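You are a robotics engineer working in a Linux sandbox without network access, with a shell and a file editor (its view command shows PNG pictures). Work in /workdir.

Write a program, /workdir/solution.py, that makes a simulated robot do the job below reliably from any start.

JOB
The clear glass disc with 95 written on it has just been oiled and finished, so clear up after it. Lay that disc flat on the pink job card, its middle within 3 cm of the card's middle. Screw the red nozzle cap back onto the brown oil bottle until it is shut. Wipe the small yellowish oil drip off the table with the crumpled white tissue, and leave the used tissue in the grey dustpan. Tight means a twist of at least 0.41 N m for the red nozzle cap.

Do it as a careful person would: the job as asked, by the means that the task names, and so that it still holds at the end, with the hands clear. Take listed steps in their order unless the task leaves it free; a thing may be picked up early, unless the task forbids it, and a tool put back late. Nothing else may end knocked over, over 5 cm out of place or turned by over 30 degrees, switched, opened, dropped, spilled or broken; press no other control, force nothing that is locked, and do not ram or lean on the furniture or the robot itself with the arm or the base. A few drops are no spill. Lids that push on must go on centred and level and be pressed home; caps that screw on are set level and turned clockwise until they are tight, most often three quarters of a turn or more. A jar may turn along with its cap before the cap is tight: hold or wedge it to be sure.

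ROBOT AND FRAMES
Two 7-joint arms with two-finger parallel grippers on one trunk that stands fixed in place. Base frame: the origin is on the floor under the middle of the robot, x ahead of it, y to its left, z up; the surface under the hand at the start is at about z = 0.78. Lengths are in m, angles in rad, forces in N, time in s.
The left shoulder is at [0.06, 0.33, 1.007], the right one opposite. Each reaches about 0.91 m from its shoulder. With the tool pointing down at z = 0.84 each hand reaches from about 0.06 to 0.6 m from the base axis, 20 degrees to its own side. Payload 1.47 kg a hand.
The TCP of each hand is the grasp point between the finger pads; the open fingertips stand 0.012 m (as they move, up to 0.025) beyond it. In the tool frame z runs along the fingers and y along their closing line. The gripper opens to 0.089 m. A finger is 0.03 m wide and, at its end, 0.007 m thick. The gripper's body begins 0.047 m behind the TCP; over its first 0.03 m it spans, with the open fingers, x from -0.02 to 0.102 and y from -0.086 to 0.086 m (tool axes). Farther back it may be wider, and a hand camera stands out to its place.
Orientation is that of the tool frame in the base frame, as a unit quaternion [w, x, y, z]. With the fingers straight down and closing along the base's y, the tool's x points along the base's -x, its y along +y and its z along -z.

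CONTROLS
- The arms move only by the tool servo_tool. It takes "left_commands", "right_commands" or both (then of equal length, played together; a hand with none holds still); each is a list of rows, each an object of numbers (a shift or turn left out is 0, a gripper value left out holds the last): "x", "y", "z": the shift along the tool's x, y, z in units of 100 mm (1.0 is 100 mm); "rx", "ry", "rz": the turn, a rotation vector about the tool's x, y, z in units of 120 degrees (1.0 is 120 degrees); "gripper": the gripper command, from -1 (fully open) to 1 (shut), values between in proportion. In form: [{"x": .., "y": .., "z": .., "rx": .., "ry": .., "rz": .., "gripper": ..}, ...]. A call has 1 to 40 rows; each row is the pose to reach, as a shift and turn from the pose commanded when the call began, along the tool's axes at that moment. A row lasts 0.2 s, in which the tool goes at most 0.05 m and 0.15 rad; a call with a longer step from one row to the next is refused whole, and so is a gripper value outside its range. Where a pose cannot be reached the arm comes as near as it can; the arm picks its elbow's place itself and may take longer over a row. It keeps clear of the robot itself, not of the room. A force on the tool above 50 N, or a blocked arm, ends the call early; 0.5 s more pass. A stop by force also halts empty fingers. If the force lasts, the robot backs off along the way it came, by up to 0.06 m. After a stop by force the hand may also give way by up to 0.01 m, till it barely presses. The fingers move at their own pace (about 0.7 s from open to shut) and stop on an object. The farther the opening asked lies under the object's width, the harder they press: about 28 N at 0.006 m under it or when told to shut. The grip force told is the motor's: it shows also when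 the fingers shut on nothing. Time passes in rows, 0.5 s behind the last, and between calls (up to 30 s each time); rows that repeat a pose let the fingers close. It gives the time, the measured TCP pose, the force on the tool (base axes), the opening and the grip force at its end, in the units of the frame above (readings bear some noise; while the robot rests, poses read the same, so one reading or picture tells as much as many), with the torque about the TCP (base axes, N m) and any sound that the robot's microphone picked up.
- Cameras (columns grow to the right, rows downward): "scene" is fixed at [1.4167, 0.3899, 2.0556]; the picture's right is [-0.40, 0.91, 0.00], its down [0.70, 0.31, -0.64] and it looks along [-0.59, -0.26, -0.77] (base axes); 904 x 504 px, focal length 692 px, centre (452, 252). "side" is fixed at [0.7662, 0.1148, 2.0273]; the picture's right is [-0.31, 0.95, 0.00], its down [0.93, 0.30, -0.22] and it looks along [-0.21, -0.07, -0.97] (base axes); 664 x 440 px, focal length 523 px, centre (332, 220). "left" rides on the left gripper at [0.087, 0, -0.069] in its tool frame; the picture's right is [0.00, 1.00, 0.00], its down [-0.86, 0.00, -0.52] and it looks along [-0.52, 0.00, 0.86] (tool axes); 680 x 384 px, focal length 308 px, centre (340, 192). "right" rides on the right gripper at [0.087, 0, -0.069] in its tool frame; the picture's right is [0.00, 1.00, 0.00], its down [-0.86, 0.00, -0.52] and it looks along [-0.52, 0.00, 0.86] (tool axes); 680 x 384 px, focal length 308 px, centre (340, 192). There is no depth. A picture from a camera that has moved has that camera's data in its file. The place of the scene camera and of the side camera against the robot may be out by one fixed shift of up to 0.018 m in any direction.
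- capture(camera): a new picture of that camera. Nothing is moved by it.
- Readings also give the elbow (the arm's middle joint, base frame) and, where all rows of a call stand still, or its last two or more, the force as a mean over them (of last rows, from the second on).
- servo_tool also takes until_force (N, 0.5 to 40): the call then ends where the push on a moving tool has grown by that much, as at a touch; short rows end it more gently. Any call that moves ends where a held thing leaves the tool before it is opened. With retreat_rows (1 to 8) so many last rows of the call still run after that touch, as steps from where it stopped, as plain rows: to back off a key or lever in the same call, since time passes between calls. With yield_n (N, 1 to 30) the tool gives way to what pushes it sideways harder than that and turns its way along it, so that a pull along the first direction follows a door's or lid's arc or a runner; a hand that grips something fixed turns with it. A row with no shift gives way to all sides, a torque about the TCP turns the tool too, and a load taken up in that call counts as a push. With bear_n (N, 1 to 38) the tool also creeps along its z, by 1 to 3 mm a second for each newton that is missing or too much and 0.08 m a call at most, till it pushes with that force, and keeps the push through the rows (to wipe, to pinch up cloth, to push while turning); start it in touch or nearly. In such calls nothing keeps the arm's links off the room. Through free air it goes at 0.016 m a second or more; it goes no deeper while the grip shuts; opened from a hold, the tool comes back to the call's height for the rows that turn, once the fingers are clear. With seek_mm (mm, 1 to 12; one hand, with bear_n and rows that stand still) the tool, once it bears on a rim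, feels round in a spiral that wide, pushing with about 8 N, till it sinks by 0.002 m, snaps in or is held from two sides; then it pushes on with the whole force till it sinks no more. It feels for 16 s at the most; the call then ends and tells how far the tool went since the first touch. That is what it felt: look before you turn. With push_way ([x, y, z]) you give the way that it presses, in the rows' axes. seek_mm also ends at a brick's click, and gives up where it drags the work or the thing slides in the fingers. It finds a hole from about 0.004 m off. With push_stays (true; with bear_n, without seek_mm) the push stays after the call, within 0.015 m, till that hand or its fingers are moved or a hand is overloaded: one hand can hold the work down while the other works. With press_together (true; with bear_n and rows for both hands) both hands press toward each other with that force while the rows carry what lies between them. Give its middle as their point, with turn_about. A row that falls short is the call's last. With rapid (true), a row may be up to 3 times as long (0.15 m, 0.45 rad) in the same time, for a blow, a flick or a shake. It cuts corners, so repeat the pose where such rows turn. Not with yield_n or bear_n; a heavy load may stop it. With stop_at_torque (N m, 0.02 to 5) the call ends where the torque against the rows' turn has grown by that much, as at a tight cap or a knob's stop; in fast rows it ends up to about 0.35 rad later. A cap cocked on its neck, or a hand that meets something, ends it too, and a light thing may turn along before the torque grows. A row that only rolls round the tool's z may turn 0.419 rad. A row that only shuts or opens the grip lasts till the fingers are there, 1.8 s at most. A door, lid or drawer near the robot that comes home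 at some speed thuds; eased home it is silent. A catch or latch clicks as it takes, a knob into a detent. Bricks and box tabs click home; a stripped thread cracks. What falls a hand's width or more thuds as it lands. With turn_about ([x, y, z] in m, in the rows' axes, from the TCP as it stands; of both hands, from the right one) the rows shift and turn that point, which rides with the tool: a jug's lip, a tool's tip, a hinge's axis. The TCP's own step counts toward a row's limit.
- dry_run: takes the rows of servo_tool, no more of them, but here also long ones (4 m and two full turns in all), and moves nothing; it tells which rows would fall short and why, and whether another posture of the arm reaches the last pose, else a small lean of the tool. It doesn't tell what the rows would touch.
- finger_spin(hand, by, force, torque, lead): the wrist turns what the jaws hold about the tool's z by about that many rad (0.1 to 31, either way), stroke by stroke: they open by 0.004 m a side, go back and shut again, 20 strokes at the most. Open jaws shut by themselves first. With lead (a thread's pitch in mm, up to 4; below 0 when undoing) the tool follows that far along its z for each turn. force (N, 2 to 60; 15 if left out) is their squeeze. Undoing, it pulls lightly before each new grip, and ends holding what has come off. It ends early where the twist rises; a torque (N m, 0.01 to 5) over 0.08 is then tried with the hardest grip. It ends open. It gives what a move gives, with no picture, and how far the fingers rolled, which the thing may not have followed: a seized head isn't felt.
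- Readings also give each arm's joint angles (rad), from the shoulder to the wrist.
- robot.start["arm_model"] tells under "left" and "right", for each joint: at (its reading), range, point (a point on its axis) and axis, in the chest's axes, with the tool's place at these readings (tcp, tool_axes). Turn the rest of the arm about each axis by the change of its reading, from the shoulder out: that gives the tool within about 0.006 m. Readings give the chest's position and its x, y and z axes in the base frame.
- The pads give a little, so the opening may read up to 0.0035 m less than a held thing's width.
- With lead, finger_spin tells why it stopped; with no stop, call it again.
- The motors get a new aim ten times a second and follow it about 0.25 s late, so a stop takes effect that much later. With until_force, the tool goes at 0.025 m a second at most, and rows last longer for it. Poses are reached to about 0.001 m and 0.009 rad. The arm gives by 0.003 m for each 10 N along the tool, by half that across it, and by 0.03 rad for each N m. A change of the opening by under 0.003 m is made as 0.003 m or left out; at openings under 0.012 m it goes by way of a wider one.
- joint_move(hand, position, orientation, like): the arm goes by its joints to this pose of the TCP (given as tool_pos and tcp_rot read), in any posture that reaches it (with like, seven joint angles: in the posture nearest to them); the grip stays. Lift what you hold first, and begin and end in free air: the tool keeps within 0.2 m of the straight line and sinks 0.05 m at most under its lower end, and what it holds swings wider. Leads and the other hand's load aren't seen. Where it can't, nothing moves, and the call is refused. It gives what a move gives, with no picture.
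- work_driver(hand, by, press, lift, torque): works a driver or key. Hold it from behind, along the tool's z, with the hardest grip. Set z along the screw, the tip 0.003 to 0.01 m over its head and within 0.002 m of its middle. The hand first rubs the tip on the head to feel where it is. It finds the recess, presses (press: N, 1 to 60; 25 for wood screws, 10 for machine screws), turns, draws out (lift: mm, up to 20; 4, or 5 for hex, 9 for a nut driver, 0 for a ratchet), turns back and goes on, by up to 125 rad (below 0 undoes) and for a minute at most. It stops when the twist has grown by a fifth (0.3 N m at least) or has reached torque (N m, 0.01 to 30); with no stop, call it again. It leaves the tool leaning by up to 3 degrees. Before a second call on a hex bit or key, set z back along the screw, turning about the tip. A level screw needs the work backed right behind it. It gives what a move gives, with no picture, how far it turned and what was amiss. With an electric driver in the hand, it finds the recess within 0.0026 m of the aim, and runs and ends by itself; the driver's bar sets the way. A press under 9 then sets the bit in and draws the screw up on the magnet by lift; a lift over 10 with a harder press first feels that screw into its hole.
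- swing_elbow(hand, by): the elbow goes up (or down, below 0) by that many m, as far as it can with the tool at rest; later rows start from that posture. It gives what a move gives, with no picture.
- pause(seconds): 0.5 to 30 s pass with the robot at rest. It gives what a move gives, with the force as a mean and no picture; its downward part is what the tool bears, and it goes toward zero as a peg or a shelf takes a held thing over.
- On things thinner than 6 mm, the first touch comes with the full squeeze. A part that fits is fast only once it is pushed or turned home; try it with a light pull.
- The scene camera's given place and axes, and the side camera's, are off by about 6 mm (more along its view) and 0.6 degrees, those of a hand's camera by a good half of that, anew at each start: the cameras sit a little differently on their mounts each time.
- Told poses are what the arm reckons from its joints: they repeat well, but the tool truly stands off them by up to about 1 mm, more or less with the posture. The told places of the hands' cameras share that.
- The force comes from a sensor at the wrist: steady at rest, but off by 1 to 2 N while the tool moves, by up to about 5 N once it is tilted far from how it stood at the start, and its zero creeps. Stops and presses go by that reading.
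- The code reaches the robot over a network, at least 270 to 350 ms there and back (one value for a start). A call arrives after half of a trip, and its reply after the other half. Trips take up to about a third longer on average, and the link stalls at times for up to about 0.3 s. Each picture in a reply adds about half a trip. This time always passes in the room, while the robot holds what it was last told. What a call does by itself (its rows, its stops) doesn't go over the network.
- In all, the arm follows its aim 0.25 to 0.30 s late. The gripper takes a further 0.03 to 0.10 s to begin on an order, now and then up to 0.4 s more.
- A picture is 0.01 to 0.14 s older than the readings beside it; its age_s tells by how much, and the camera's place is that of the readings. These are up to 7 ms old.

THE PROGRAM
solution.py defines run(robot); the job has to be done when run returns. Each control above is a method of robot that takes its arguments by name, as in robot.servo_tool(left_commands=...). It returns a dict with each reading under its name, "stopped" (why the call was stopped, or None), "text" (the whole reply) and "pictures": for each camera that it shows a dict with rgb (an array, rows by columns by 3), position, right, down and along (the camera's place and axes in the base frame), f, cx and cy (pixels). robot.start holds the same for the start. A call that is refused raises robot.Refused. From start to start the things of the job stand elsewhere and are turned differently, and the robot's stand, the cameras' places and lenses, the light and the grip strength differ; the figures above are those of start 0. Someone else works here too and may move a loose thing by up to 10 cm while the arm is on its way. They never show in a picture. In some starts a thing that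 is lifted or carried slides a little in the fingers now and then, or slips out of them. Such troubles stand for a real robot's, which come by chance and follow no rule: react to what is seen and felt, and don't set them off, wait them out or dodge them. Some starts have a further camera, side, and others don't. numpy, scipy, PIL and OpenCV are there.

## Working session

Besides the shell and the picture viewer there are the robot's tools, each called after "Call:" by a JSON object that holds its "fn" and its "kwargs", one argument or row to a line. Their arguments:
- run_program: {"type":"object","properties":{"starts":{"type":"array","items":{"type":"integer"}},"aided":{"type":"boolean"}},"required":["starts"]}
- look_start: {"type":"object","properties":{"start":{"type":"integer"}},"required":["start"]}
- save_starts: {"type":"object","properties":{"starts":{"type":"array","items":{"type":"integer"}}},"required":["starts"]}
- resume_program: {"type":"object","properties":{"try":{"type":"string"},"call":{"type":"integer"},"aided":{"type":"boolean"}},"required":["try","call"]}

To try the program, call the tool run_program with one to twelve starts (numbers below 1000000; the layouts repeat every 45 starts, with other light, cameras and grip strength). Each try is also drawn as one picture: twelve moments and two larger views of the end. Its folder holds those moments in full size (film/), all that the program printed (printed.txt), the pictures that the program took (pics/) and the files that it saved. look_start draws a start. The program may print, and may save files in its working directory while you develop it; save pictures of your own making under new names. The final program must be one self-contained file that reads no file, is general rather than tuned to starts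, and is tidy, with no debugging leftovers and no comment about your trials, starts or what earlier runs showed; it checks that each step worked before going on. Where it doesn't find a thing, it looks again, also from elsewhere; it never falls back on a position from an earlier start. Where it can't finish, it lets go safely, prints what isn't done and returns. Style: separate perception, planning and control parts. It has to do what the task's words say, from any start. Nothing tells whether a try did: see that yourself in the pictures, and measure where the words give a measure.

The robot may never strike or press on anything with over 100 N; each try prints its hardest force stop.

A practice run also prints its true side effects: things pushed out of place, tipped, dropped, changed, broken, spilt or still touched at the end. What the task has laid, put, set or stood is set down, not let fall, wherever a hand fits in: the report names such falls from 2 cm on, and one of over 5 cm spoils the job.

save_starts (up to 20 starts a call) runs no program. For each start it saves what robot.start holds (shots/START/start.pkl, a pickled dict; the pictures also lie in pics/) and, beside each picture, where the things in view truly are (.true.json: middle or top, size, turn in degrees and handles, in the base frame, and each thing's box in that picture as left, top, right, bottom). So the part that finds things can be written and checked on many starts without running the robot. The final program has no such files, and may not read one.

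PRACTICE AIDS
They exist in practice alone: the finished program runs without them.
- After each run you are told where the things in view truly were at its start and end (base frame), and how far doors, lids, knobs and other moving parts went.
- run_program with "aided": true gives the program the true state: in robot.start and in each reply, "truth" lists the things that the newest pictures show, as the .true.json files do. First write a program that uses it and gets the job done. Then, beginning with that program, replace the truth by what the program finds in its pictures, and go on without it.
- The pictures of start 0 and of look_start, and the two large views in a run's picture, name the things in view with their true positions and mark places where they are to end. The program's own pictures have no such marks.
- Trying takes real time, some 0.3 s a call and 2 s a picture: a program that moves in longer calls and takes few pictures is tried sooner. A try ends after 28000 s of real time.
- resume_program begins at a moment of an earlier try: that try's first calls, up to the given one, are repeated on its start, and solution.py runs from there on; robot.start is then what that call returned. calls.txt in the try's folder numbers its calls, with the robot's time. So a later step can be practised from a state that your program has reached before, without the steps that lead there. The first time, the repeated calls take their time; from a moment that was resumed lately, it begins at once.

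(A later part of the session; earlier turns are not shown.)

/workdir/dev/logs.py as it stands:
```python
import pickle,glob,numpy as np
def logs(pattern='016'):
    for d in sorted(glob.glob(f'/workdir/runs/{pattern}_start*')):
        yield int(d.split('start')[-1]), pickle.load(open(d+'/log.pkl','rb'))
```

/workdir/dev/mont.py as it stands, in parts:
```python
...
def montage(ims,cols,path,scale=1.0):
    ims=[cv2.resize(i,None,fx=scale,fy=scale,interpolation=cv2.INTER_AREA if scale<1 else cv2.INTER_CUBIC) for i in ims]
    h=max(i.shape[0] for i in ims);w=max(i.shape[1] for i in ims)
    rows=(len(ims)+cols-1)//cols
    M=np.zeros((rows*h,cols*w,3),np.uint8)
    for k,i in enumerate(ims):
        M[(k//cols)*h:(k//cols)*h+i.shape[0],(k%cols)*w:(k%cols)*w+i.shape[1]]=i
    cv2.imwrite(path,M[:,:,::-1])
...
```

```bash
cd /workdir/dev; cat p1c.py; cat p2_planning.py
```

```text
def find_clutter(views):
    """Spots where every view shows something darker, brighter or more coloured than the table."""
    grid = Grid(WORK_AREA + [[0.14, 0.0], [0.0, 0.0]], 0.012)
    odd = [(view.grey < 0.5) | (view.grey > 1.7) | (np.ptp(view.rgb, axis=2) > 0.45 * view.rgb.max(2))
           for view in views]
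    share, seen = merged(views, [blurred(each.astype(np.float32), 2.0) for each in odd], grid, 0.01)
    return grid.xy[seen & (share > 0.6)]


class Scene:
    """Where the things of the job were last seen, and what else lies about."""

    SIGHTERS = {"disc": sight_disc, "card": sight_card, "cap": sight_cap,
                "bottle": sight_bottle, "tissue": sight_tissue, "drip": sight_drip}

    def __init__(self):
        self.places = {}
        self.clutter = np.empty((0, 2))

    def __getitem__(self, name):
        return self.places[name]

    def update(self, views, names):
        """Looks for the named things; tells for each one found how far it is from its last place."""
        shifts = {}
        for name in names:
            sightings = list(sight_pan(views)) if name == "pan" else [
                each for view in views for each in self.SIGHTERS[name](view)]
            if sightings:
                place = max(sightings, key=lambda each: each.quality).place
                shifts[name] = distance(place, self.places.get(name, np.full(2, np.inf)))
                self.places[name] = place
        return shifts

    def note_clutter(self, views):
        spots = find_clutter(views)
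        for name, radius in {"cap": 0.035, "bottle": 0.05, "tissue": 0.045, "disc": 0.055}.items():
            if name in self.places:
                spots = spots[distance(spots, self[name]) > radius]
        for name, size in {"card": CARD_SIZE, "pan": (2 * PAN_LIP, 2 * PAN_HALF_WIDTH)}.items():
            if name in self.places:
                spots = spots[rectangle_gap(spots, self[name], size) > 0.015]
        self.clutter = spots


# ======================================================================================
# Planning
# ======================================================================================

STEEPEST_UPRIGHT_LEAN = 1.2
WRIST_RANGE = np.pi - 0.45      # of the heading, either way from the arm's own bearing
CLUTTER_HEIGHT = 0.06
ROBOT_POSTS = [(0.06, 0.33, 0.075, 0.5), (0.06, -0.33, 0.075, 0.5), (0.0, 0.0, 0.06, 0.9)]

DISC_OFFSET = 0.031     # the disc is wider than the jaws open, so they take it by a chord
DISC_LIFT = 0.012
CAP_OPENING, CAP_GRIP_HEIGHT = 0.048, 0.003
NECK_OPENING, NECK_GRIP_HEIGHT = 0.06, 0.098
HOLD_HEIGHT, HOLD_LEAN, HOLD_SHORT, HOLD_RUN_UP = 0.057, np.radians(85), 0.014, 0.03
SWING_Z = TABLE + 0.30
TISSUE_GRIP_HEIGHT = 0.0225
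WIPE_RADIUS, WIPE_HEIGHTS = 0.02, (0.021, 0.003)
DROP_OPENING = 0.05
# Postures of the right arm with its hand level, pointing to the right or left of the forearm.
LEVEL_POSTURES = np.array([[1.2, 0.9, -0.2, 1.6, -1.9, 1.1, 2.6], [1.0, 1.0, -0.6, 1.6, 2.4, 1.4, -2.4]])


class Setback(Exception):
    """An attempt did not come out as it should; the step may be tried afresh."""


class Arm:
    """What one arm can reach, and by which way."""

    def __init__(self, readings, side):
        model = readings["arm_model"][side]
        chest, turn = np.array(readings["chest position"]), np.array(readings["chest axes"])
        self.rest = np.array(model["at"])
        self.limits = np.transpose(model["range"]) + [[0.12], [-0.12]]
        self.points, self.axes = model["point"] @ turn + chest, model["axis"] @ turn
        self.tcp, self.tool = model["tcp"] @ turn + chest, (model["tool_axes"] @ turn).T
        self.shoulder = self.points[0, :2]
        self.outward = 1 if side == "left" else -1
        self.length = np.linalg.norm(np.diff(self.points[[0, 3, 5]], axis=0), axis=1).sum()
        *offset, self.hand_length = (self.tcp - self.points[5]) @ self.tool
        self.wrist_offset = np.hypot(*offset)

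    def bearing_to(self, xy):
        return bearing(np.asarray(xy)[..., :2] - self.shoulder)

    def headings(self, xy, count=25):
        return self.bearing_to(xy) + np.linspace(-WRIST_RANGE, WRIST_RANGE, count)

    def shortfall(self, poses):
        """By how much the wrist would be too far from the shoulder; below 0 within reach."""
        fingers = tool_axes(poses)[..., 2]
        span = poses[..., :3] - self.hand_length * fingers - self.points[0]
        along = (span * fingers).sum(-1)
        across = np.linalg.norm(np.cross(span, fingers), axis=-1)
        return np.hypot(along, across - self.wrist_offset) - self.length

    def reaches(self, poses, spare=0.014):
        """For poses with the hand upright or leaning."""
        turn = poses[..., 3] - self.bearing_to(poses)
        nearest = 0.18 + 0.28 * np.maximum(np.sin(poses[..., 4]) * np.cos(turn), 0)
        return ((self.shortfall(poses) < -spare) & (distance(poses, self.shoulder) > nearest)
                & (np.abs(turn) < WRIST_RANGE + 0.01))

    def pulled_in(self, pose):
        """The pose, brought toward the shoulder if it is out of reach."""
        excess = max(self.shortfall(pose) + 0.012, 0.0)
        return make_pose(pose[:2] - 1.15 * excess * direction(self.bearing_to(pose)), *pose[2:])

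    def route(self, start, goal, z):
        """Waypoints up to that height, round the shoulder and down again."""
        ends = [[distance(pose, self.shoulder), self.bearing_to(pose), max(pose[2], z), *pose[3:]]
                for pose in (start, goal)]
        way = np.linspace(*ends, 3 + int(abs(ends[0][1] - ends[1][1]) / 0.35))
        way[:, :2] = self.shoulder + way[:, :1] * direction(way[:, 1])
        up, down = (self.pulled_in(raised(pose, 0.5 * max(z - pose[2], 0))) for pose in (start, goal))
        return [up, *map(self.pulled_in, way), down, goal]

    def overview(self, xy, turn=0.0):
        """A pose from which the camera sees a place and all around it."""
        heading, span = self.bearing_to(xy), distance(xy, self.shoulder)
        stand = self.shoulder + np.clip(span - 0.06, 0.28, 0.76) * direction(heading)
        lean = np.interp(span, [0.6, 0.9], [0.35, 0.7])
        return self.pulled_in(make_pose(stand, TABLE + 0.27, heading + turn, lean))

    def forward(self, joints):
        """TCP, tool axes, and a point and the axis of each joint, for many postures at once."""
        turn, shift = np.tile(np.eye(3), (len(joints), 1, 1)), np.zeros((len(joints), 3))
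        points, axes = [], []
        for point, axis, angle in zip(self.points, self.axes, (joints - self.rest).T):
            points.append(turn @ point + shift)
            axes.append(turn @ axis)
            turn = turn @ Rotation.from_rotvec(angle[:, None] * axis).as_matrix()
            shift = points[-1] - turn @ point
        return turn @ self.tcp + shift, turn @ self.tool, np.stack(points, 1), np.stack(axes, 1)

    def solve(self, poses, joints):
        """Postures near the given ones that reach the poses, and which of them do."""
        for _ in range(60):
            tcp, tool, points, axes = self.forward(joints)
            turn = Rotation.from_matrix(tool_axes(poses) @ tool.transpose(0, 2, 1)).as_rotvec()
            error = np.hstack([poses[:, :3] - tcp, 0.25 * turn])
            effect = np.concatenate([np.cross(axes, tcp[:, None] - points), 0.25 * axes], 2)
            damped = effect.transpose(0, 2, 1) @ effect + 1e-4 * np.eye(6)
            step = (effect @ np.linalg.solve(damped, error[..., None]))[..., 0]
            step /= np.maximum(1, np.abs(step).max(1, keepdims=True) / 0.3)
            joints = np.clip(joints + step, *self.limits)
        return joints, np.linalg.norm(error, axis=1) < 0.001

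    def forearm(self, joints):
        """Spheres (x, y, z, radius) along the forearm and wrist of one posture."""
        points = self.forward(joints[None])[2][0]
        centres = np.vstack([np.linspace(points[3], points[5], 8), points[6]])
        return np.column_stack([centres, np.full(len(centres), 0.06)])


def densified(waypoints, step, turn):
    """Poses along straight stretches between waypoints, without the first one."""
    poses = []
    for a, b in zip(waypoints[:-1], waypoints[1:]):
        steps = max(np.linalg.norm(b[:3] - a[:3]) / step, np.linalg.norm(b[3:] - a[3:]) / turn)
        poses.extend(np.linspace(a, b, int(steps + 0.99) + 1)[1:])
    return np.array(poses or waypoints[-1:])


def tips_at(xy, height, opening, heading, lean=0.0):
    """Poses that put the fingertips over a place, their lowest corner at that height."""
    reach, lean = fingertip_reach(opening), np.asarray(lean, float)
    tcp = np.asarray(xy)[..., :2] - (reach * np.sin(lean))[..., None] * direction(heading)
    return make_pose(tcp, TABLE + height + reach * np.cos(lean) + 0.015 * np.abs(np.sin(lean)), heading, lean)


def ahead(poses, by):
    """The poses shifted along their heading."""
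    return make_pose(poses[..., :2] + np.asarray(by)[..., None] * direction(poses[..., 3]), *np.moveaxis(poses[..., 2:], -1, 0))


def hand_spheres(opening):
    """Spheres (x, y, z, radius) in tool axes that fill the hand."""
    gap, tip = opening / 2, fingertip_reach(opening)
    one_side = [(-0.009, gap + 0.003, tip - 0.006, 0.006), (0.009, gap + 0.003, tip - 0.006, 0.006),
                (0.0, gap + 0.005, tip - 0.030, 0.016), (0.0, gap + 0.014, tip - 0.055, 0.019),
                (0.0, gap + 0.022, -0.065, 0.020), (0.0, 0.030, -0.070, 0.023),
                (0.0, 0.018, -0.100, 0.036), (0.0, 0.018, -0.130, 0.036), (-0.036, 0.012, -0.100, 0.023)]
    middle = [(0.095, 0.0, -0.080, 0.024), (0.062, 0.0, -0.105, 0.018),
              *[(0.0, 0.0, -back, 0.042) for back in (0.17, 0.22, 0.27)]]
    return np.vstack([one_side, np.multiply(one_side, [1, -1, 1, 1]), middle])


def spheres_at(poses, spheres):
    centres = poses[..., None, :3] + spheres[:, :3] @ np.swapaxes(tool_axes(poses), -1, -2)
    return np.concatenate([centres, np.broadcast_to(spheres[:, 3:], centres.shape[:-1] + (1,))], -1)


def posts_under(spheres):
    return np.column_stack([spheres[:, :2], spheres[:, 3], spheres[:, 2] + spheres[:, 3] - TABLE])


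def posts_of(name, place):
    """Upright cylinders (x, y, radius, height) that fill a thing."""
    if name == "card":
        parts = [(x, y, 0.024, 0.002) for x in (-0.045, -0.015, 0.015, 0.045) for y in (-0.019, 0.019)]
    elif name == "pan":
        parts = [(PAN_BACK, y, 0.012, PAN_WALL) for y in np.linspace(-PAN_HALF_WIDTH, PAN_HALF_WIDTH, 11)]
        parts += [(x, side * PAN_HALF_WIDTH, 0.012, np.interp(x, [PAN_KNEE, PAN_LIP], [PAN_WALL, 0.008]))
                  for x in np.linspace(PAN_BACK, PAN_LIP, 10) for side in (-1, 1)]
        parts += [(x, 0.0, 0.015, 0.066) for x in np.linspace(PAN_HANDLE, PAN_BACK, 6)]
    else:
        parts = [(0.0, 0.0, *part) for part in {
            "disc": [(DISC_RADIUS, 0.008)], "cap": [(0.0165, 0.02), (0.006, 0.044)],
            "bottle": [(0.0255, 0.085), (0.0165, 0.113), (0.006, 0.142)],
            "tissue": [(0.035, 0.035)], "drip": [(0.025, 0.02)]}[name]]
    parts = np.array(parts)
    return np.column_stack([placed(parts[:, :3], [*place, 0.0])[:, :2], parts[:, 2:]])


def obstacles(scene, *left_out):
    clutter = np.column_stack([scene.clutter, np.tile([0.01, CLUTTER_HEIGHT], (len(scene.clutter), 1))])
    things = [posts_of(name, place) for name, place in scene.places.items() if name not in left_out]
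    return np.vstack([ROBOT_POSTS, clutter, *things])


def clearance(spheres, posts, enough=0.03):
    """The least gap between each set of spheres and the posts, counted up to what is enough."""
    flat = spheres.reshape(-1, 4)
    least = np.full(len(flat), enough)
    for x, y, radius, height in posts:
        aside = np.hypot(flat[:, 0] - x, flat[:, 1] - y) - radius
        near = np.flatnonzero(aside < flat[:, 3] + enough)
        aside, above = aside[near], flat[near, 2] - TABLE - height
        gap = np.hypot(np.maximum(aside, 0), np.maximum(above, 0)) + np.minimum(np.maximum(aside, above), 0)
        least[near] = np.minimum(least[near], gap - flat[near, 3])
    return least.reshape(spheres.shape[:-1]).min(-1)


def roomiest(arm, poses, opening, posts, least, liking=0.0, spare=0.014):
    """The pose in reach that has the most room around the hand, or None if all are too tight."""
    room = clearance(spheres_at(poses, hand_spheres(opening)), posts)
    twist = np.abs(poses[:, 3] - arm.bearing_to(poses))
    merit = np.where(arm.reaches(poses, spare) & (room > least),
                     room - 0.002 * twist - 0.03 * np.abs(poses[:, 4]) + liking, -np.inf)
    return poses[merit.argmax()] if np.isfinite(merit.max()) else None


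def plan_pinch(arm, xy, height, opening, posts, leans=(0.0,), least=0.007):
    heading, lean = np.reshape(np.meshgrid(arm.headings(xy), leans), (2, -1))
    return roomiest(arm, tips_at(xy, height, opening, heading, lean), opening, posts, least)


def plan_disc_carry(arm, scene):
    """The side of the hand on which the disc lies, and the poses from its grasp to the card.

    The disc goes just over the table and round what stands there; only where no such way
    is free does it go over the top.
    """
    disc, card = scene["disc"][:2], scene["card"][:2]
    posts, hand = obstacles(scene, "disc", "card"), hand_spheres(FULL_OPEN)
    headings = arm.bearing_to((disc + card) / 2) + np.radians(np.arange(-180, 181, 15))
    middle = (disc + card) / 2
    detours = [middle + by * direction(angle) for by in (0.05, 0.1, 0.15) for angle in np.arange(0, 6.2, np.pi / 4)]
    detours = [middle] + sorted((via for via in detours if via[0] > 0.25),
                                key=lambda via: distance(via, disc) + distance(via, card))

    def holding(xy, heading, side, height=0.0):
        return ahead(tips_at(xy, height, FULL_OPEN, heading), -side * DISC_OFFSET)

    def room(poses, side):
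        rim = [side * DISC_OFFSET, 0] + (DISC_RADIUS - 0.008) * direction(np.arange(0, 6.2, np.pi / 6))
        load = np.column_stack([rim, np.tile([fingertip_reach(FULL_OPEN) - 0.008, 0.008], (len(rim), 1))])
        return np.where(arm.reaches(poses), clearance(spheres_at(poses, np.vstack([hand, load])), posts), -1.0)

    ends = []
    for side in (1, -1):
        grasps, drops = holding(disc, headings, side), holding(card, headings, side)
        grasp_room, drop_room = (np.minimum(room(poses, side), room(ahead(poses, -side * 0.012), side))
                                 for poses in (grasps, drops))
        off_card = clearance(spheres_at(grasps, hand), posts_of("card", scene["card"]), 0.01)
        ends += [(min(grasp_room[i], drop_room[j]) + off_card[i] + 0.002 * side - 0.006 * abs(headings[i] - headings[j])
                  - 0.002 * abs(headings[i] - arm.bearing_to(disc)), side, headings[i], headings[j])
                 for i in np.flatnonzero(grasp_room > 0.006) for j in np.flatnonzero(drop_room > 0.006)]
    if not ends:
        raise Setback("there is no room to take the disc or to lay it down")
    ends.sort(reverse=True)
    ends = np.array(ends[:250])
    for via in detours:
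        line = np.vstack([np.linspace(disc, via, 9)[:-1], np.linspace(via, card, 9)])
        ways = np.array([holding(line, np.linspace(first, last, len(line)), side, DISC_LIFT)
                         for _, side, first, last in ends])
        least = np.zeros(len(ends))
        for side in (1, -1):
            chosen = ends[:, 1] == side
            least[chosen] = room(ways[chosen], side)[:, 1:-1].min(1)
        if least.max() > 0.012:
            best = np.where(least > 0.012, least + ends[:, 0], -1).argmax()
            return ends[best, 1], ways[best]
    _, side, first, last = ends[0]
    start, goal = holding(disc, first, side, DISC_LIFT), holding(card, last, side, DISC_LIFT)
    return side, np.array([start, *arm.route(start, goal, TRAVEL_Z)])


def plan_hold(holder, turner, scene, bottle):
    """How the holder takes a bottle that stands there, such that the turner still gets at the cap.

    Gives the holder's pose, its posture high above it and the posts that stand for its arm.
    """
    if not turner.reaches(make_pose(bottle, TABLE + 0.16, turner.bearing_to(bottle))):
        return None
    turns = np.radians([-75, -65, -55, -45, -35, -25, 25, 35, 45, 55, 65, 75])
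    poses = ahead(make_pose(bottle, TABLE + HOLD_HEIGHT, holder.bearing_to(bottle) + turns, HOLD_LEAN), -HOLD_SHORT)
    posts, hand = obstacles(scene, "bottle", "drip"), hand_spheres(FULL_OPEN)
    room = np.minimum(*(clearance(spheres_at(ahead(poses, -by), hand), posts) for by in (0.0, HOLD_RUN_UP)))
    if room.max() < 0.008:
        return None
    joints, reached = holder.solve(poses, LEVEL_POSTURES[(turns > 0).astype(int)])
    high = raised(ahead(poses, -HOLD_RUN_UP), SWING_Z - TABLE - HOLD_HEIGHT)
    high_joints, reached_high = holder.solve(high, joints)
    reached &= reached_high & (joints[:, 3] > 0.75) & (np.abs(high_joints - joints).max(1) < 1.2)
    plans = []
    for i in np.flatnonzero(reached & (room > 0.008)):
        forearm = holder.forearm(joints[i])
        own = posts_under(np.vstack([spheres_at(poses[i], hand_spheres(0.05)), forearm]))
        around_cap = np.vstack([obstacles(scene, "bottle", "cap"), posts_of("bottle", bottle), own])
        grasp = plan_pinch(turner, scene["cap"], CAP_GRIP_HEIGHT, CAP_OPENING, around_cap, least=0.01)
        if grasp is not None and clearance(forearm, posts) > 0.01:
            cap_room = clearance(spheres_at(grasp, hand_spheres(CAP_OPENING)), around_cap)
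            merit = min(room[i], cap_room) - 0.01 * abs(abs(turns[i]) - 0.7)
            plans.append((merit, poses[i], high_joints[i], own))
    return max(plans, key=lambda plan: plan[0])[1:] if plans else None


def plan_bottle_shift(arm, scene, goal):
    """The poses at both ends of a straight, low carry of the bottle by its neck, or None."""
    start, posts = scene["bottle"], obstacles(scene, "bottle")
    line = np.linspace(start, goal, 8)
    if clearance(np.column_stack([at_height(line[1:], 0.004), np.full(7, 0.0255)]), posts) < 0.004:
        return None
    heading, lean = np.reshape(np.meshgrid(arm.headings(start), [0.0, 0.25, 0.5]), (2, -1))
    ways = tips_at(line[:, None], NECK_GRIP_HEIGHT, NECK_OPENING, heading, lean)
    free = arm.reaches(ways) & (clearance(spheres_at(ways, hand_spheres(NECK_OPENING)), posts) > 0.01)
    grasp = roomiest(arm, ways[0], NECK_OPENING, posts, 0.01, np.where(free.all(0), 0.0, -np.inf))
    return None if grasp is None else (grasp, grasp + [*(goal - start), 0, 0, 0])


def plan_bottle_place(holder, turner, scene):
    """The nearest place, if possible its own, where the bottle can be held and capped."""
    bottle = scene["bottle"]
    shifts = [by * direction(angle) for by in (0.035, 0.07, 0.11, 0.16) for angle in np.arange(0, 6.2, np.pi / 6)]
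    if plan_hold(holder, turner, scene, bottle):
        return bottle
    for place in bottle + shifts:
        if (place[0] > 0.3 and plan_bottle_shift(turner, scene, place)
                and all(plan_hold(holder, turner, scene, place + error) for error in [(0.003, 0.003), (-0.003, -0.003)])):
            return place
    raise Setback("there is no place to hold the bottle")


def plan_wipe(arm, scene, middle):
    """Poses of a spiral that lets the tissue down onto the oil and rubs it round."""
    posts = obstacles(scene, "tissue", "drip") + [0.0, 0.0, WIPE_RADIUS, 0.0]
    pose = plan_pinch(arm, middle, WIPE_HEIGHTS[1], 0.0, posts, leans=(0.0, -0.3, 0.3))
    if pose is None:
        raise Setback("there is no room to wipe")
    share = np.linspace(0, 1, 120)
    radius = np.interp(share, [0, 0.1, 0.55, 0.8, 1], [0.004, 0.012, WIPE_RADIUS, WIPE_RADIUS, 0.008])
    angle = np.cumsum(np.minimum(0.007 / radius, 0.6))
    rise = np.interp(share, [0, 0.7], [WIPE_HEIGHTS[0] - WIPE_HEIGHTS[1], 0.0])
    return make_pose(pose[:2] + radius[:, None] * direction(angle), pose[2] + rise, *pose[3:])


def plan_pan_drop(arm, scene):
    """A pose that holds the tissue just over the dustpan's floor, as near its middle as may be."""
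    x, y, height, turn, lean = np.reshape(np.meshgrid(
        np.linspace(-0.048, 0.048, 9), np.linspace(-0.075, 0.075, 7), [0.015, 0.025, 0.035],
        [-0.25, 0.0, 0.25], np.radians([0, 20, 33, 45, 53])), (5, -1))
    xy = placed(np.column_stack([x, y, 0 * x]), scene["pan"])
    poses = tips_at(xy, PAN_FLOOR + height, 0.0, arm.bearing_to(xy) + turn, lean)
    off_middle = np.maximum(np.abs(x) / PAN_FRONT, np.abs(y) / PAN_HALF_WIDTH)
    pose = roomiest(arm, poses, DROP_OPENING, obstacles(scene, "tissue"), 0.005,
                    -0.06 * off_middle ** 2 - height - np.maximum(arm.shortfall(poses) + 0.025, 0), spare=0.005)
    if pose is None:
        raise Setback("the dustpan is out of reach")
    return pose
```

```bash
cd /workdir/dev; cat p3_control.py; cat p4_job.py
```

```text
# ======================================================================================
# Control
# ======================================================================================

class Link:
    """The robot with its latest readings."""

    def __init__(self, robot):
        self.robot = robot
        self.readings = dict(robot.start)

    def call(self, control, **arguments):
        try:
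            reply = getattr(self.robot, control)(**arguments)
        except self.robot.Refused as refusal:
            raise Setback(f"{control} was refused: {refusal}") from None
        self.readings.update(reply)
        return reply


class Hand:
    """One arm with its gripper and camera."""

    def __init__(self, link, side):
        self.link, self.side = link, side
        self.arm = Arm(link.readings, side)
        self.mount_error = np.zeros(6)

    def reading(self, name):
        return np.array(self.link.readings[f"{self.side}_{name}"])

    @property
    def axes(self):
        return Rotation.from_quat(np.roll(self.reading("tcp_rot"), -1)).as_matrix()

    @property
    def opening(self):
        return float(self.reading("grip_width"))

    @property
    def pose(self):
        """The measured pose, its heading counted along the wrist's range."""
        position, axes = self.reading("tool_pos"), self.axes
        heading = np.arctan2(axes[0, 1], -axes[1, 1])
        lean = np.arctan2(axes[2, 0], -axes[2, 2])
        near = self.arm.bearing_to(position)
        if lean < STEEPEST_UPRIGHT_LEAN:
            near += self.arm.outward * self.reading("joint angles")[6]
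        return np.array([*position, near + wrap(heading - near), lean])

    def blocks(self):
        return [self.reading("tool_pos") + block @ self.axes.T for block in finger_blocks(self.opening)]

    def look(self, hidden=()):
        picture = self.link.call("capture", camera=self.side)["pictures"][self.side]
        return View(picture, self.mount_error, [*self.blocks(), *hidden])

    def servo(self, rows, **options):
        return self.link.call("servo_tool", **{f"{self.side}_commands": rows}, **options)["stopped"]

    def set_opening(self, opening):
        command = float(np.clip(1 - 2 * opening / FULL_OPEN, -1, 1))
        self.servo([{"gripper": command}])

    def follow(self, waypoints, step=0.035, turn=0.12, **options):
        """Goes through the poses; returns why the robot stopped early, or None."""
        poses = densified([self.pose, *waypoints], step, turn)
        while len(poses):
            origin, axes = self.reading("tool_pos"), self.axes
            swept = np.abs(poses[:, 3:] - self.pose[3:]).sum(1)
            count = int(np.clip((np.maximum.accumulate(swept) < 2.6).sum(), 1, 40))
            part, poses = poses[:count], poses[count:]
            shifts = (part[:, :3] - origin) @ axes / 0.1
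            turns = Rotation.from_matrix(axes.T @ tool_axes(part)).as_rotvec() / np.radians(120)
            rows = [dict(zip(("x", "y", "z", "rx", "ry", "rz"), row))
                    for row in np.hstack([shifts, turns]).tolist()]
            stopped = self.servo(rows, **options)
            if stopped:
                return stopped
        return None

    def miss(self, pose):
        """How far the hand is from a pose, a radian counting as 0.1 m."""
        angle = Rotation.from_matrix(self.axes.T @ tool_axes(pose)).magnitude()
        return max(np.linalg.norm(self.reading("tool_pos") - pose[:3]), 0.1 * angle)

    def go(self, *waypoints, within=0.003, **options):
        """Goes through free air, and corrects what is left of the way."""
        stopped = self.follow(waypoints, **options)
        for _ in range(2):
            if not stopped and within < self.miss(waypoints[-1]) < 0.03:
                stopped = self.follow(waypoints[-1:], **options)
        if stopped or self.miss(waypoints[-1]) > within + 0.004:
            raise Setback(f"the {self.side} hand did not get there: {stopped or 'it fell short'}")

    def travel(self, pose, z=TRAVEL_Z, **options):
        """Rises clear of the table, swings round the shoulder and comes down to the pose."""
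        self.go(*self.arm.route(self.pose, pose, z), **options)

    def swing(self, pose, joints):
        """Goes by the joints, for a change of the arm's posture high above the table."""
        orientation = np.roll(Rotation.from_matrix(tool_axes(pose)).as_quat(), 1)
        reply = self.link.call("joint_move", hand=self.side, position=pose[:3].tolist(),
                               orientation=orientation.tolist(), like=joints.tolist())
        if reply["stopped"] or self.miss(pose) > 0.01:
            raise Setback(f"the {self.side} arm did not change its posture")

    def touch_down(self, pose, force=3.0):
        """Goes slowly toward the pose; tells whether it met something on the way."""
        return self.follow([pose], step=0.003, until_force=force) is not None




# ======================================================================================
# The job
# ======================================================================================

ATTEMPTS = 4
LOOKOUT_Z = TABLE + 0.30
# Lookouts of the left hand as (x, y, heading, lean), angles in degrees; the right's mirror them.
LOOKOUTS = [(0.34, 0.20, -150, 20), (0.42, 0.28, -75, 20), (0.56, 0.22, 0, 35)]
FURTHER_LOOKOUTS = [(0.76, 0.22, -10, 40), (0.30, 0.42, 60, 20), (0.30, 0.10, -90, 20),
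                    (0.50, 0.00, -60, 25), (0.60, 0.45, 10, 25), (0.74, 0.05, -30, 40)]
PARKING = (0.30, 0.52, 10, 0)


class Job:
    """The steps of the job.  Each looks afresh before it acts and checks what came of it."""

    def __init__(self, robot):
        self.link = Link(robot)
        self.left, self.right = Hand(self.link, "left"), Hand(self.link, "right")
        self.scene = Scene()
        self.lying = ["disc", "card", "cap", "bottle", "tissue", "drip"]
        self.bottle_home = None

    # ---- Finding things ----

    @staticmethod
    def station(hand, spot):
        x, y, heading, lean = spot
        return make_pose((x, hand.arm.outward * y), LOOKOUT_Z, hand.arm.outward * np.radians(heading), np.radians(lean))

    def park(self, hand):
        hand.travel(self.station(hand, PARKING), within=0.02)

    def survey(self):
        """Looks the table over with both hands, and learns from that how their cameras sit."""
        views = []
        for hand, spots in ((self.right, LOOKOUTS + FURTHER_LOOKOUTS[:1]), (self.left, LOOKOUTS)):
            own = [hand.look()]
            hand.set_opening(0.0)
            for spot in spots:
                hand.travel(self.station(hand, spot), within=0.02)
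                own.append(hand.look())
            hand.mount_error = find_mount_error(own)
            for view in own:
                view.camera = view.told.remounted(hand.mount_error)
            views += own
            if hand is self.right:
                self.park(hand)
        self.scene.update(views, [*self.lying, "pan"])
        self.scene.note_clutter(views)
        log('survey misses', {*self.lying, 'pan'} - set(self.scene.places))

    def observe(self, hand, name):
        """Takes a look; tells whether the thing showed in it and all lay as had been thought."""
        shifts = self.scene.update([hand.look()], {name, *self.lying})
        if name not in shifts or max(shifts.values()) > 0.006: log('observe', name, {k: round(float(v) * 1000, 1) for k, v in shifts.items()})
        if name not in shifts:
            self.search(hand, name)
        return name in shifts and max(shifts.values()) < 0.012

    def search(self, hand, name):
        """Looks around the thing's last place, then from all lookouts, until it shows."""
        last = self.scene.places.pop(name, None)
        poses = [] if last is None else [hand.arm.overview(last[:2], turn) for turn in (0.0, -0.9, 0.9)]
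        for pose in poses + [self.station(hand, spot) for spot in FURTHER_LOOKOUTS + LOOKOUTS]:
            hand.travel(pose, z=LOOKOUT_Z, within=0.03)
            if name in self.scene.update([hand.look()], {name, *self.lying}):
                log('found', name, self.scene[name])
                return
        raise Setback(f"the {name} is nowhere to be seen")

    def need(self, hand, *names):
        for name in names:
            if name not in self.scene.places:
                self.search(hand, name)

    def close_in(self, hand, name, plan, opening, z=TRAVEL_Z):
        """Brings the open hand to just above its planned grasp, looking from afar and from near."""
        self.need(hand, name)
        hand.set_opening(opening)
        for _ in range(5):
            pose, planned_for = plan(), self.scene[name][:2]
            if pose is None:
                raise Setback(f"there is no room to take the {name}")
            hand.travel(hand.arm.pulled_in(make_pose(pose[:2], max(z, pose[2] + 0.1), *pose[3:])), z=z)
            if not self.observe(hand, name):
                continue
            hand.go(raised(pose + [*(self.scene[name][:2] - planned_for), 0, 0, 0], 0.055))
            if self.observe(hand, name):
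                return pose + [*(self.scene[name][:2] - planned_for), 0, 0, 0]
        raise Setback(f"the {name} does not stay in one place")

    # ---- The disc ----

    def disc_is_on_card(self):
        self.need(self.left, "card", "disc")
        self.left.travel(self.left.arm.overview(self.scene["card"][:2]), within=0.02)
        seen = self.scene.update([self.left.look()], self.lying)
        for name in {"card", "disc"} - set(seen):
            self.search(self.left, name)
        log('disc off card', distance(self.scene["disc"], self.scene["card"]))
        return distance(self.scene["disc"], self.scene["card"]) < 0.02

    def lay_disc(self):
        hand, scene = self.left, self.scene
        self.need(hand, "card")
        carry = {}

        def plan():
            carry["side"], carry["way"] = plan_disc_carry(hand.arm, scene)
            return ahead(raised(carry["way"][0], -DISC_LIFT), -carry["side"] * 0.009)

        pose = self.close_in(hand, "disc", plan, FULL_OPEN)
        side, way = carry["side"], carry["way"]
        hand.go(raised(pose, 0.012), within=0.0015)
        if not hand.touch_down(raised(pose, -0.008)) or hand.pose[2] > pose[2] + 0.005:
            raise Setback("the fingers did not come down beside the disc")
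        pose[2] = hand.pose[2] + 0.0003
        hand.follow([ahead(pose, side * 0.014)], step=0.004)
        hand.set_opening(0.07)
        log('disc grip', hand.opening, hand.pose)
        try:
            self.check_grip(hand, 0.084, FULL_OPEN + 0.002, "disc")
            way[:, 2] += pose[2] + DISC_LIFT - way[0, 2]
            hand.go(raised(hand.pose, DISC_LIFT), step=0.006)
            self.check_grip(hand, 0.084, FULL_OPEN + 0.002, "disc")
            hand.go(*way[1:], step=0.02, turn=0.08)
            self.check_grip(hand, 0.084, FULL_OPEN + 0.002, "disc")
        finally:
            if hand.opening > 0.084:
                hand.touch_down(make_pose(hand.pose[:2], pose[2] - 0.006, *hand.pose[3:]))
            hand.set_opening(FULL_OPEN)
            scene.places["disc"] = ahead(hand.pose, side * DISC_OFFSET)[:2]
            hand.follow([ahead(raised(hand.pose, 0.001), -side * 0.012)], step=0.004)
        if not self.disc_is_on_card():
            raise Setback("the disc does not lie on the card's middle")

    @staticmethod
    def check_grip(hand, narrowest, widest, name):
        if not narrowest < hand.opening < widest:
            raise Setback(f"the {name} is not in the {hand.side} hand")

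    # ---- The cap ----

    def shift_bottle(self, goal):
        """Carries the bottle by its neck, just over the table, without turning it."""
        hand, ends = self.left, []

        def plan():
            ends[:] = plan_bottle_shift(hand.arm, self.scene, goal) or [None]
            return ends[0]

        hand.go(self.close_in(hand, "bottle", plan, NECK_OPENING), step=0.015, within=0.0015)
        hand.set_opening(0.0)
        log('neck', hand.opening)
        try:
            self.check_grip(hand, 0.018, 0.04, "bottle")
            hand.go(raised(hand.pose, 0.005), step=0.003)
            hand.go(raised(ends[1], 0.005), step=0.012)
            self.check_grip(hand, 0.018, 0.04, "bottle")
            self.scene.places["bottle"] = goal
        finally:
            hand.touch_down(raised(hand.pose, -0.012))
            hand.set_opening(NECK_OPENING)
            hand.go(raised(hand.pose, 0.07))

    def look_over(self, hand, name):
        """Looks at a thing from above until it is seen where it was thought to be."""
        self.need(hand, name)
        for _ in range(4):
            hand.travel(hand.arm.overview(self.scene[name][:2]), within=0.02)
            if self.observe(hand, name):
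                return
        raise Setback(f"the {name} does not stay in one place")

    def hold_bottle(self):
        """The right hand takes the bottle from the side; gives the posts that stand for its arm."""
        hand, bottle = self.right, self.scene["bottle"]
        plan = plan_hold(hand.arm, self.left.arm, self.scene, bottle)
        if plan is None:
            raise Setback("there is no room to hold the bottle")
        pose, joints, posts = plan
        self.left.set_opening(CAP_OPENING)
        self.left.travel(self.left.arm.pulled_in(make_pose(bottle, TRAVEL_Z - 0.02, self.capping_heading(pose))))
        if not self.observe(self.left, "bottle"):
            raise Setback("things have been moved")
        log('bottle refined', (self.scene["bottle"] - bottle) * 1000)
        truth(self.link, 'oil bottle')
        self.park(self.left)
        hand.set_opening(FULL_OPEN)
        hand.swing(make_pose(ahead(pose, -HOLD_RUN_UP)[:2], SWING_Z, *pose[3:]), joints)
        across, aim = direction(pose[3] + np.pi / 2), pose
        for height, guard in ((0.09, {}), (0.0, {"until_force": 10.0})):
            hand.go(raised(ahead(aim, -HOLD_RUN_UP), height), step=0.025, **guard)
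            seen = [each.place for each in sight_bottle(hand.look()) if distance(each.place, bottle) < 0.014]
            log('holder sees', [np.round((s - bottle) * 1000, 1) for s in seen])
            if not seen:
                raise Setback("the bottle is not where it stood")
            aim = make_pose(pose[:2] + across * (across @ (seen[0] - bottle)), *pose[2:])
        hand.go(aim, step=0.012, within=0.001)
        hand.set_opening(0.0)
        self.check_grip(hand, 0.043, 0.055, "bottle")
        self.held_axis = seen[0]
        return posts

    def capping_heading(self, hold):
        """With this heading the left fingers leave the holder's view of the cap free."""
        toward = self.left.arm.bearing_to(self.scene["bottle"])
        return toward + np.clip(wrap(hold[3] - toward), -WRIST_RANGE, WRIST_RANGE)

    def release_bottle(self):
        hand = self.right
        if hand.pose[4] > STEEPEST_UPRIGHT_LEAN:
            hand.set_opening(FULL_OPEN)
            back = ahead(hand.pose, -HOLD_RUN_UP)
            hand.follow([back, make_pose(back[:2], SWING_Z, *back[3:])], step=0.025)
            hand.swing(self.station(hand, PARKING), self.parked_joints)

    def cap_height(self):
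        """The height of the cap's lower edge over the held bottle's foot, or None."""
        holder = self.right
        return skirt_height(holder.look(), self.held_axis, holder.pose[3] + np.pi)

    def take_cap(self, holder):
        """Gives how far ahead of the TCP the cap's axis is, and how far below it its foot."""
        hand, scene = self.left, self.scene
        pose = self.close_in(hand, "cap", lambda: plan_pinch(
            hand.arm, scene["cap"], CAP_GRIP_HEIGHT, CAP_OPENING, np.vstack([obstacles(scene, "cap"), holder])),
            CAP_OPENING, OVER_HOLDER_Z)
        hand.go(raised(pose, 0.006), step=0.02, within=0.001)
        if not hand.touch_down(raised(pose, -0.01)) or hand.pose[2] > pose[2] + 0.002:
            raise Setback("the fingers did not come down beside the cap")
        hand.go(raised(hand.pose, CAP_GRIP_HEIGHT))
        hand.set_opening(0.0)
        self.check_grip(hand, 0.028, 0.037, "cap")
        view, pose = hand.look(), hand.pose
        fit = fit_upright(view, cap_likeness(view), CAP_OUTLINE, pose[:2])
        offset = (fit.place - pose[:2]) @ direction(pose[3])
        log('cap grip', hand.opening, pose, 'offset', (fit.place - pose[:2]) * 1000, offset * 1000, fit.quality)
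        if fit.quality < 0.6 or abs(offset) > 0.005:
            raise Setback("the cap is not in the middle of the fingers")
        return offset, pose[2] - TABLE

    def set_cap_on(self, holder):
        hand, bottle = self.left, self.scene["bottle"]
        offset, depth = self.take_cap(holder)
        pickup = hand.pose
        try:
            heading = self.capping_heading(self.right.pose)
            above = ahead(make_pose(bottle, TABLE + depth + BOTTLE_HEIGHT + 0.016, heading), -offset)
            z = lowest_clear_height(hand.arm, pickup, above, np.vstack([obstacles(self.scene, "cap", "bottle"), holder]))
            hand.travel(above, z=z, step=0.025, within=0.0008)
            self.check_grip(hand, 0.028, 0.037, "cap")
            truth(self.link, 'red nozzle cap', 'oil bottle')
            hand.touch_down(raised(above, -0.032), 4.0)
            for last in (False, False, True):
                height = self.cap_height()
                log('cap set', hand.pose[2] - TABLE - depth, height, (hand.pose[:2] - above[:2]) * 1000)
                if height is not None and height < SEATED_HEIGHT:
                    break
                if last:
                    raise Setback("the cap did not drop onto the neck")
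                hand.servo([{}] * 3, bear_n=8.0, seek_mm=6.0)
        except Setback:
            if hand.opening > 0.028:
                hand.travel(raised(pickup, 0.02), z=OVER_HOLDER_Z, step=0.025)
                hand.touch_down(raised(pickup, -0.005))
            raise
        self.lying.remove("cap")
        del self.scene.places["cap"]
        hand.set_opening(0.042)
        hand.go(ahead(make_pose(hand.pose[:2], TABLE + SET_ON_HEIGHT + depth, heading), offset), within=0.0008)

    def tighten_cap(self):
        hand = self.left
        reply = self.link.call("finger_spin", hand="left", by=12.0, force=20.0, torque=0.55, lead=3.0)
        log('spin', reply["stopped"], reply["fingers rolled"], hand.pose, hand.reading("joint angles"))
        hand.set_opening(0.0)
        before, start = hand.reading("torque"), hand.pose
        stopped = hand.follow([hand.pose - [0, 0, 0, 0.2, 0]], turn=0.015, stop_at_torque=0.47)
        log('twist', stopped, before, hand.reading("torque"), hand.pose[3] - start[3], hand.reading("gripper_force"), self.right.reading("torque"))
        hand.set_opening(CAP_OPENING)
        hand.go(raised(hand.pose, 0.05))
        log('height', self.cap_height())
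        truth(self.link, 'red nozzle cap', 'oil bottle')

    def screw_cap_on(self):
        hand, scene = self.left, self.scene
        self.look_over(hand, "cap")
        self.look_over(hand, "bottle")
        place = plan_bottle_place(self.right.arm, hand.arm, scene)
        if distance(place, scene["bottle"]) > 0:
            if self.bottle_home is None:
                self.bottle_home = scene["bottle"]
            self.shift_bottle(place)
            self.look_over(hand, "bottle")
        self.parked_joints = self.right.reading("joint angles")
        holder = self.hold_bottle()
        self.lying.remove("bottle")
        try:
            self.set_cap_on(holder)
            self.tighten_cap()
        finally:
            self.lying.append("bottle")
        self.let_go()

    def put_bottle_back(self):
        if self.bottle_home is not None:
            self.shift_bottle(self.bottle_home)
            self.park(self.left)

    # ---- The oil and the tissue ----

    def take_tissue(self):
        hand, scene = self.right, self.scene
        pose = self.close_in(hand, "tissue", lambda: plan_pinch(
            hand.arm, scene["tissue"], 0.0, FULL_OPEN, obstacles(scene, "tissue")), FULL_OPEN)
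        pose[2] = TABLE + TISSUE_GRIP_HEIGHT + fingertip_reach(0.0)
        hand.go(pose, step=0.02)
        hand.set_opening(0.0)
        log('tissue grip', hand.opening, hand.reading("gripper_force"), hand.pose)
        hand.look()
        self.lying.remove("tissue")
        del scene.places["tissue"]

    def wipe(self):
        hand, scene = self.right, self.scene
        self.take_tissue()
        way = plan_wipe(hand.arm, scene, scene["drip"])
        hand.travel(raised(way[0], 0.05), z=TABLE + 0.12, step=0.025)
        log('over drip', hand.opening)
        hand.look()
        hand.go(way[0], step=0.015)
        log('wipe', hand.follow(way, step=0.01), hand.opening, hand.reading("wrist_force"))
        hand.go(raised(hand.pose, 0.06), step=0.02)
        hand.look()
        hand.travel(hand.arm.overview(scene["drip"]))
        view = hand.look()
        grid = Grid.around(scene["drip"], 0.12, 0.002)
        oil, plain = oil_map(view, grid)
        log('oil left', (oil > 0.05).sum() * 0.04, (oil > 0.1).sum() * 0.04, oil.max(), hand.opening)

    def bin_tissue(self):
        hand, scene = self.right, self.scene
        self.look_over(hand, "pan")
        pose = plan_pan_drop(hand.arm, scene)
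        log('drop', pose, hand.arm.shortfall(pose))
        hand.go(hand.arm.pulled_in(raised(pose, 0.08)), step=0.025, within=0.01)
        hand.look()
        log('down', hand.follow([pose], step=0.015), hand.pose, hand.opening, hand.reading("wrist_force"))
        hand.look()
        hand.set_opening(DROP_OPENING)
        hand.look()
        hand.travel(hand.arm.overview(scene["pan"][:2]), within=0.02)
        view = hand.look()
        log([(s.place, s.quality) for s in sight_tissue(view)])
        self.park(hand)

    def let_go(self):
        """Opens the hands and takes them out of the way."""
        self.left.set_opening(max(self.left.opening, CAP_OPENING))
        self.left.follow(self.left.arm.route(self.left.pose, self.station(self.left, PARKING), LOOKOUT_Z))
        self.release_bottle()


OVER_HOLDER_Z = TABLE + 0.24
SEATED_HEIGHT, SET_ON_HEIGHT = 0.103, 0.099


def lowest_clear_height(arm, start, goal, posts):
    """The lowest height at which the route between two poses is free for a hand with the cap."""
    spheres = np.vstack([hand_spheres(0.033), [0.0, 0.0, 0.02, 0.0165]])
    for z in np.arange(goal[2], OVER_HOLDER_Z, 0.02):
        way = densified(arm.route(start, goal, z)[1:-2], 0.015, 0.15)
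        if clearance(spheres_at(way, spheres), posts).min() > 0.015:
            return z
    return OVER_HOLDER_Z


def log(*a):
    print(*a)


def truth(link, *names):
    for t in link.readings.get('truth', []):
        if t['name'] in names:
            print('   truth', t['name'], t['centre'], t['tilt'], t['yaw'])


def run(robot):
    np.set_printoptions(precision=4, suppress=True, linewidth=200)
    job = Job(robot)
    job.survey()
    for step in STEPS:
        for _ in range(2):
            try:
                getattr(job, step)()
                break
            except Setback as setback:
                print(f"{step}: {setback}")
                job.let_go()
STEPS = ['wipe', 'bin_tissue']
```

```bash
cd /workdir/dev; cat ev.py; cat common.py; cat mont.py; ls ../runs | tail -30; ls ../runs/019_start15 ../runs/019_start15/pics
```

```text
import sys,time,pickle
from logs import logs
from mont import montage
exec(open('p0_head.py').read())
for f in ['p1a.py','p1b.py']:
    try: src=open(f).read()
    except FileNotFoundError: continue
    exec(compile(src,f,'exec'))
def mk(e,err=np.zeros(6)):
    return View(e['pic'],err,[e['pos']+b@e['axes'].T for b in finger_blocks(e['opening'])])
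def show(v):
    im=np.clip(v.rgb*120,0,255).astype(np.uint8); im[~v.clear,2]=200; return im
def allviews(pattern='016'):
    E=pickle.load(open('E.pkl','rb'))
    for s,L in logs(pattern):
        T={}
        for e in L:
            for t in e['truth']: T[t['name']]={**T.get(t['name'],{}),**t}
        for k,e in enumerate(L):
            yield s,k,e,mk(e,E[s,e['side']]),T
def crop(v,p,h=60,z=3):
    c=v.camera.project(np.array(p)); M=np.array([[z,0,z*(h-c[0])],[0,z,z*(h-c[1])]],float)
    return cv2.warpAffine(np.clip(v.rgb*120,0,255).astype(np.uint8),M,(2*h*z,2*h*z),flags=cv2.INTER_CUBIC),M
def draw_outline(im,M,v,xy,outline,foot=0):
    a=np.linspace(0,2*np.pi,40)
    m=np.zeros(im.shape[:2],np.uint8)
    rings=[v.camera.project(at_height(np.array(xy[:2])+r*direction(a),h+foot))@M[:,:2].T+M[:,2] for r,h in outline]
    for p,q in zip(rings[:-1],rings[1:]):
        cv2.fillConvexPoly(m,cv2.convexHull(np.round(np.vstack([p,q])).astype(np.int32)),1)
    cs,_=cv2.findContours(m,cv2.RETR_EXTERNAL,cv2.CHAIN_APPROX_NONE)
    cv2.drawContours(im,cs,-1,(0,255,0),1)
def startview(s,side):
    from common import load
    d,T=load(s)
    ax=Rotation.from_quat(np.roll(d[side+'_tcp_rot'],-1)).as_matrix()
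    return mk(dict(pic=d['pictures'][side],pos=np.array(d[side+'_tool_pos']),axes=ax,opening=d[side+'_grip_width'])),T
import pickle, json, glob, os, numpy as np
def load(s):
    d=pickle.load(open(f'/workdir/shots/{s}/start.pkl','rb'))
    T={}
    for f in glob.glob(f'/workdir/shots/{s}/pics/*.true.json'):
        for t in json.load(open(f))['things']:
            T[t['name']]={**t,**T.get(t['name'],{})}
    return d,T
import cv2
def loadpic(f):
    p=json.load(open(f.replace('.png','.json'))); p={k:np.array(v) if isinstance(v,list) else v for k,v in p.items()}
    p['rgb']=cv2.imread(f)[:,:,::-1].copy(); return p
def proj(p,X):
    d=X-p['position']; z=d@p['along']
    return np.stack([p['cx']+p['f']*(d@p['right'])/z,p['cy']+p['f']*(d@p['down'])/z],-1)
def ortho(p,c,half,res,z=0.78):
    a=np.arange(-half,half,res); X,Y=np.meshgrid(c[0]+a,c[1]+a,indexing='ij')
    uv=proj(p,np.stack([X,Y,np.full_like(X,z)],-1)).astype(np.float32)
    return cv2.remap(p['rgb'],uv[...,0],uv[...,1],cv2.INTER_LINEAR)
from common import *
import cv2,sys
def montage(ims,cols,path,scale=1.0):
    ims=[cv2.resize(i,None,fx=scale,fy=scale,interpolation=cv2.INTER_AREA if scale<1 else cv2.INTER_CUBIC) for i in ims]
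    h=max(i.shape[0] for i in ims);w=max(i.shape[1] for i in ims)
    rows=(len(ims)+cols-1)//cols
    M=np.zeros((rows*h,cols*w,3),np.uint8)
    for k,i in enumerate(ims):
        M[(k//cols)*h:(k//cols)*h+i.shape[0],(k%cols)*w:(k%cols)*w+i.shape[1]]=i
    cv2.imwrite(path,M[:,:,::-1])
if __name__=='__main__':
    cam=sys.argv[1]; ss=[int(x) for x in sys.argv[4:]]
    ims=[]
    for s in ss:
        d,T=load(s); im=d['pictures'][cam]['rgb'].copy()
        cv2.putText(im,str(s),(5,25),0,0.8,(255,0,0),2); ims.append(im)
    montage(ims,int(sys.argv[2]),'/workdir/dev/m.png',float(sys.argv[3]))
004_start0
005_start0
006_start0
007_start0
008_start0
009_start0
010_start0
011_start0
012_start0
013_start0
014_start0
015_start0
016_start1
016_start16
016_start26
016_start32
016_start35
016_start8
017_start0
017_start13
017_start2
017_start23
018_start0
018_start2
018_start23
019_start15
019_start27
019_start29
../runs/019_start15:
calls.txt
film
film.png
pics
printed.txt
solution.py

../runs/019_start15/pics:
000_left.json
000_left.png
000_right.json
000_right.png
000_scene.json
000_scene.png
000_side.json
000_side.png
001_right.json
001_right.png
004_right.json
004_right.png
007_right.json
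007_right.png
009_right.json
009_right.png
012_right.json
012_right.png
015_left.json
015_left.png
018_left.json
018_left.png
021_left.json
021_left.png
023_left.json
023_left.png
027_right.json
027_right.png
030_right.json
030_right.png
033_right.json
033_right.png
036_right.json
036_right.png
045_right.json
045_right.png
047_right.json
047_right.png
050_right.json
050_right.png
053_right.json
053_right.png
055_right.json
055_right.png
057_right.json
057_right.png
060_right.json
060_right.png
```

```bash
cd /workdir; cat runs/019_start15/calls.txt | cut -c1-170; cat runs/019_start15/printed.txt
```

```text
1 0.2 s capture
2 2.2 s servo_tool
3 4.3 s servo_tool
4 4.7 s capture
5 8.2 s servo_tool
6 8.6 s capture
7 12.2 s servo_tool
8 12.5 s capture
9 15.0 s servo_tool
10 15.3 s capture
11 22.5 s servo_tool
12 22.8 s capture
13 24.8 s servo_tool
14 26.9 s servo_tool
15 27.2 s capture
16 30.8 s servo_tool
17 31.1 s capture
18 34.7 s servo_tool
19 35.0 s capture
20 46.8 s servo_tool
21 50.0 s servo_tool
22 50.4 s capture
23 52.7 s servo_tool
24 53.1 s capture
25 55.1 s servo_tool
26 56.8 s servo_tool
27 57.1 s capture
28 61.5 s servo_tool
29 61.8 s capture
30 63.8 s servo_tool
31 72.7 s servo_tool
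32 81.6 s servo_tool
33 90.5 s servo_tool
34 91.9 s servo_tool
35 92.3 s capture
36 95.1 s servo_tool
37 95.5 s capture
38 100.2 s servo_tool
39 100.5 s capture
40 105.0 s servo_tool
41 105.3 s capture
42 107.7 s servo_tool
43 108.0 s capture
44 109.8 s servo_tool
45 110.1 s capture
46 113.0 s servo_tool
47 113.4 s capture
48 118.6 s servo_tool
survey misses set()
observe tissue {'tissue': 9.1}
tissue grip 0.0028 27.6 [ 0.4841 -0.3017  0.8279  0.084   0.004 ]
over drip 0.0028
wipe None 0.0028 [-0.1  0.6  0.8]
oil left 0.0 0.0 0.022886477 0.0028
drop [ 0.9146 -0.2501  0.8386  0.0931  0.7854] -0.016930280972084488
down None [ 0.9139 -0.2504  0.8402  0.088   0.7866] 0.0028 [0.  0.  0.5]
[]
```

```bash
cd /workdir/dev; python3 -c "
from mont import *
import glob
ims=[]
for s in (15,27,29):
    fs=sorted(glob.glob(f'../runs/019_start{s}/pics/*_right.png'))[-8:]
    for f in [fs[0],fs[3],fs[4],fs[7]]:
        ims.append(cv2.imread(f)[:,:,::-1])
montage(ims,4,'m.png',0.72)
"
```

```text
(no output)
```

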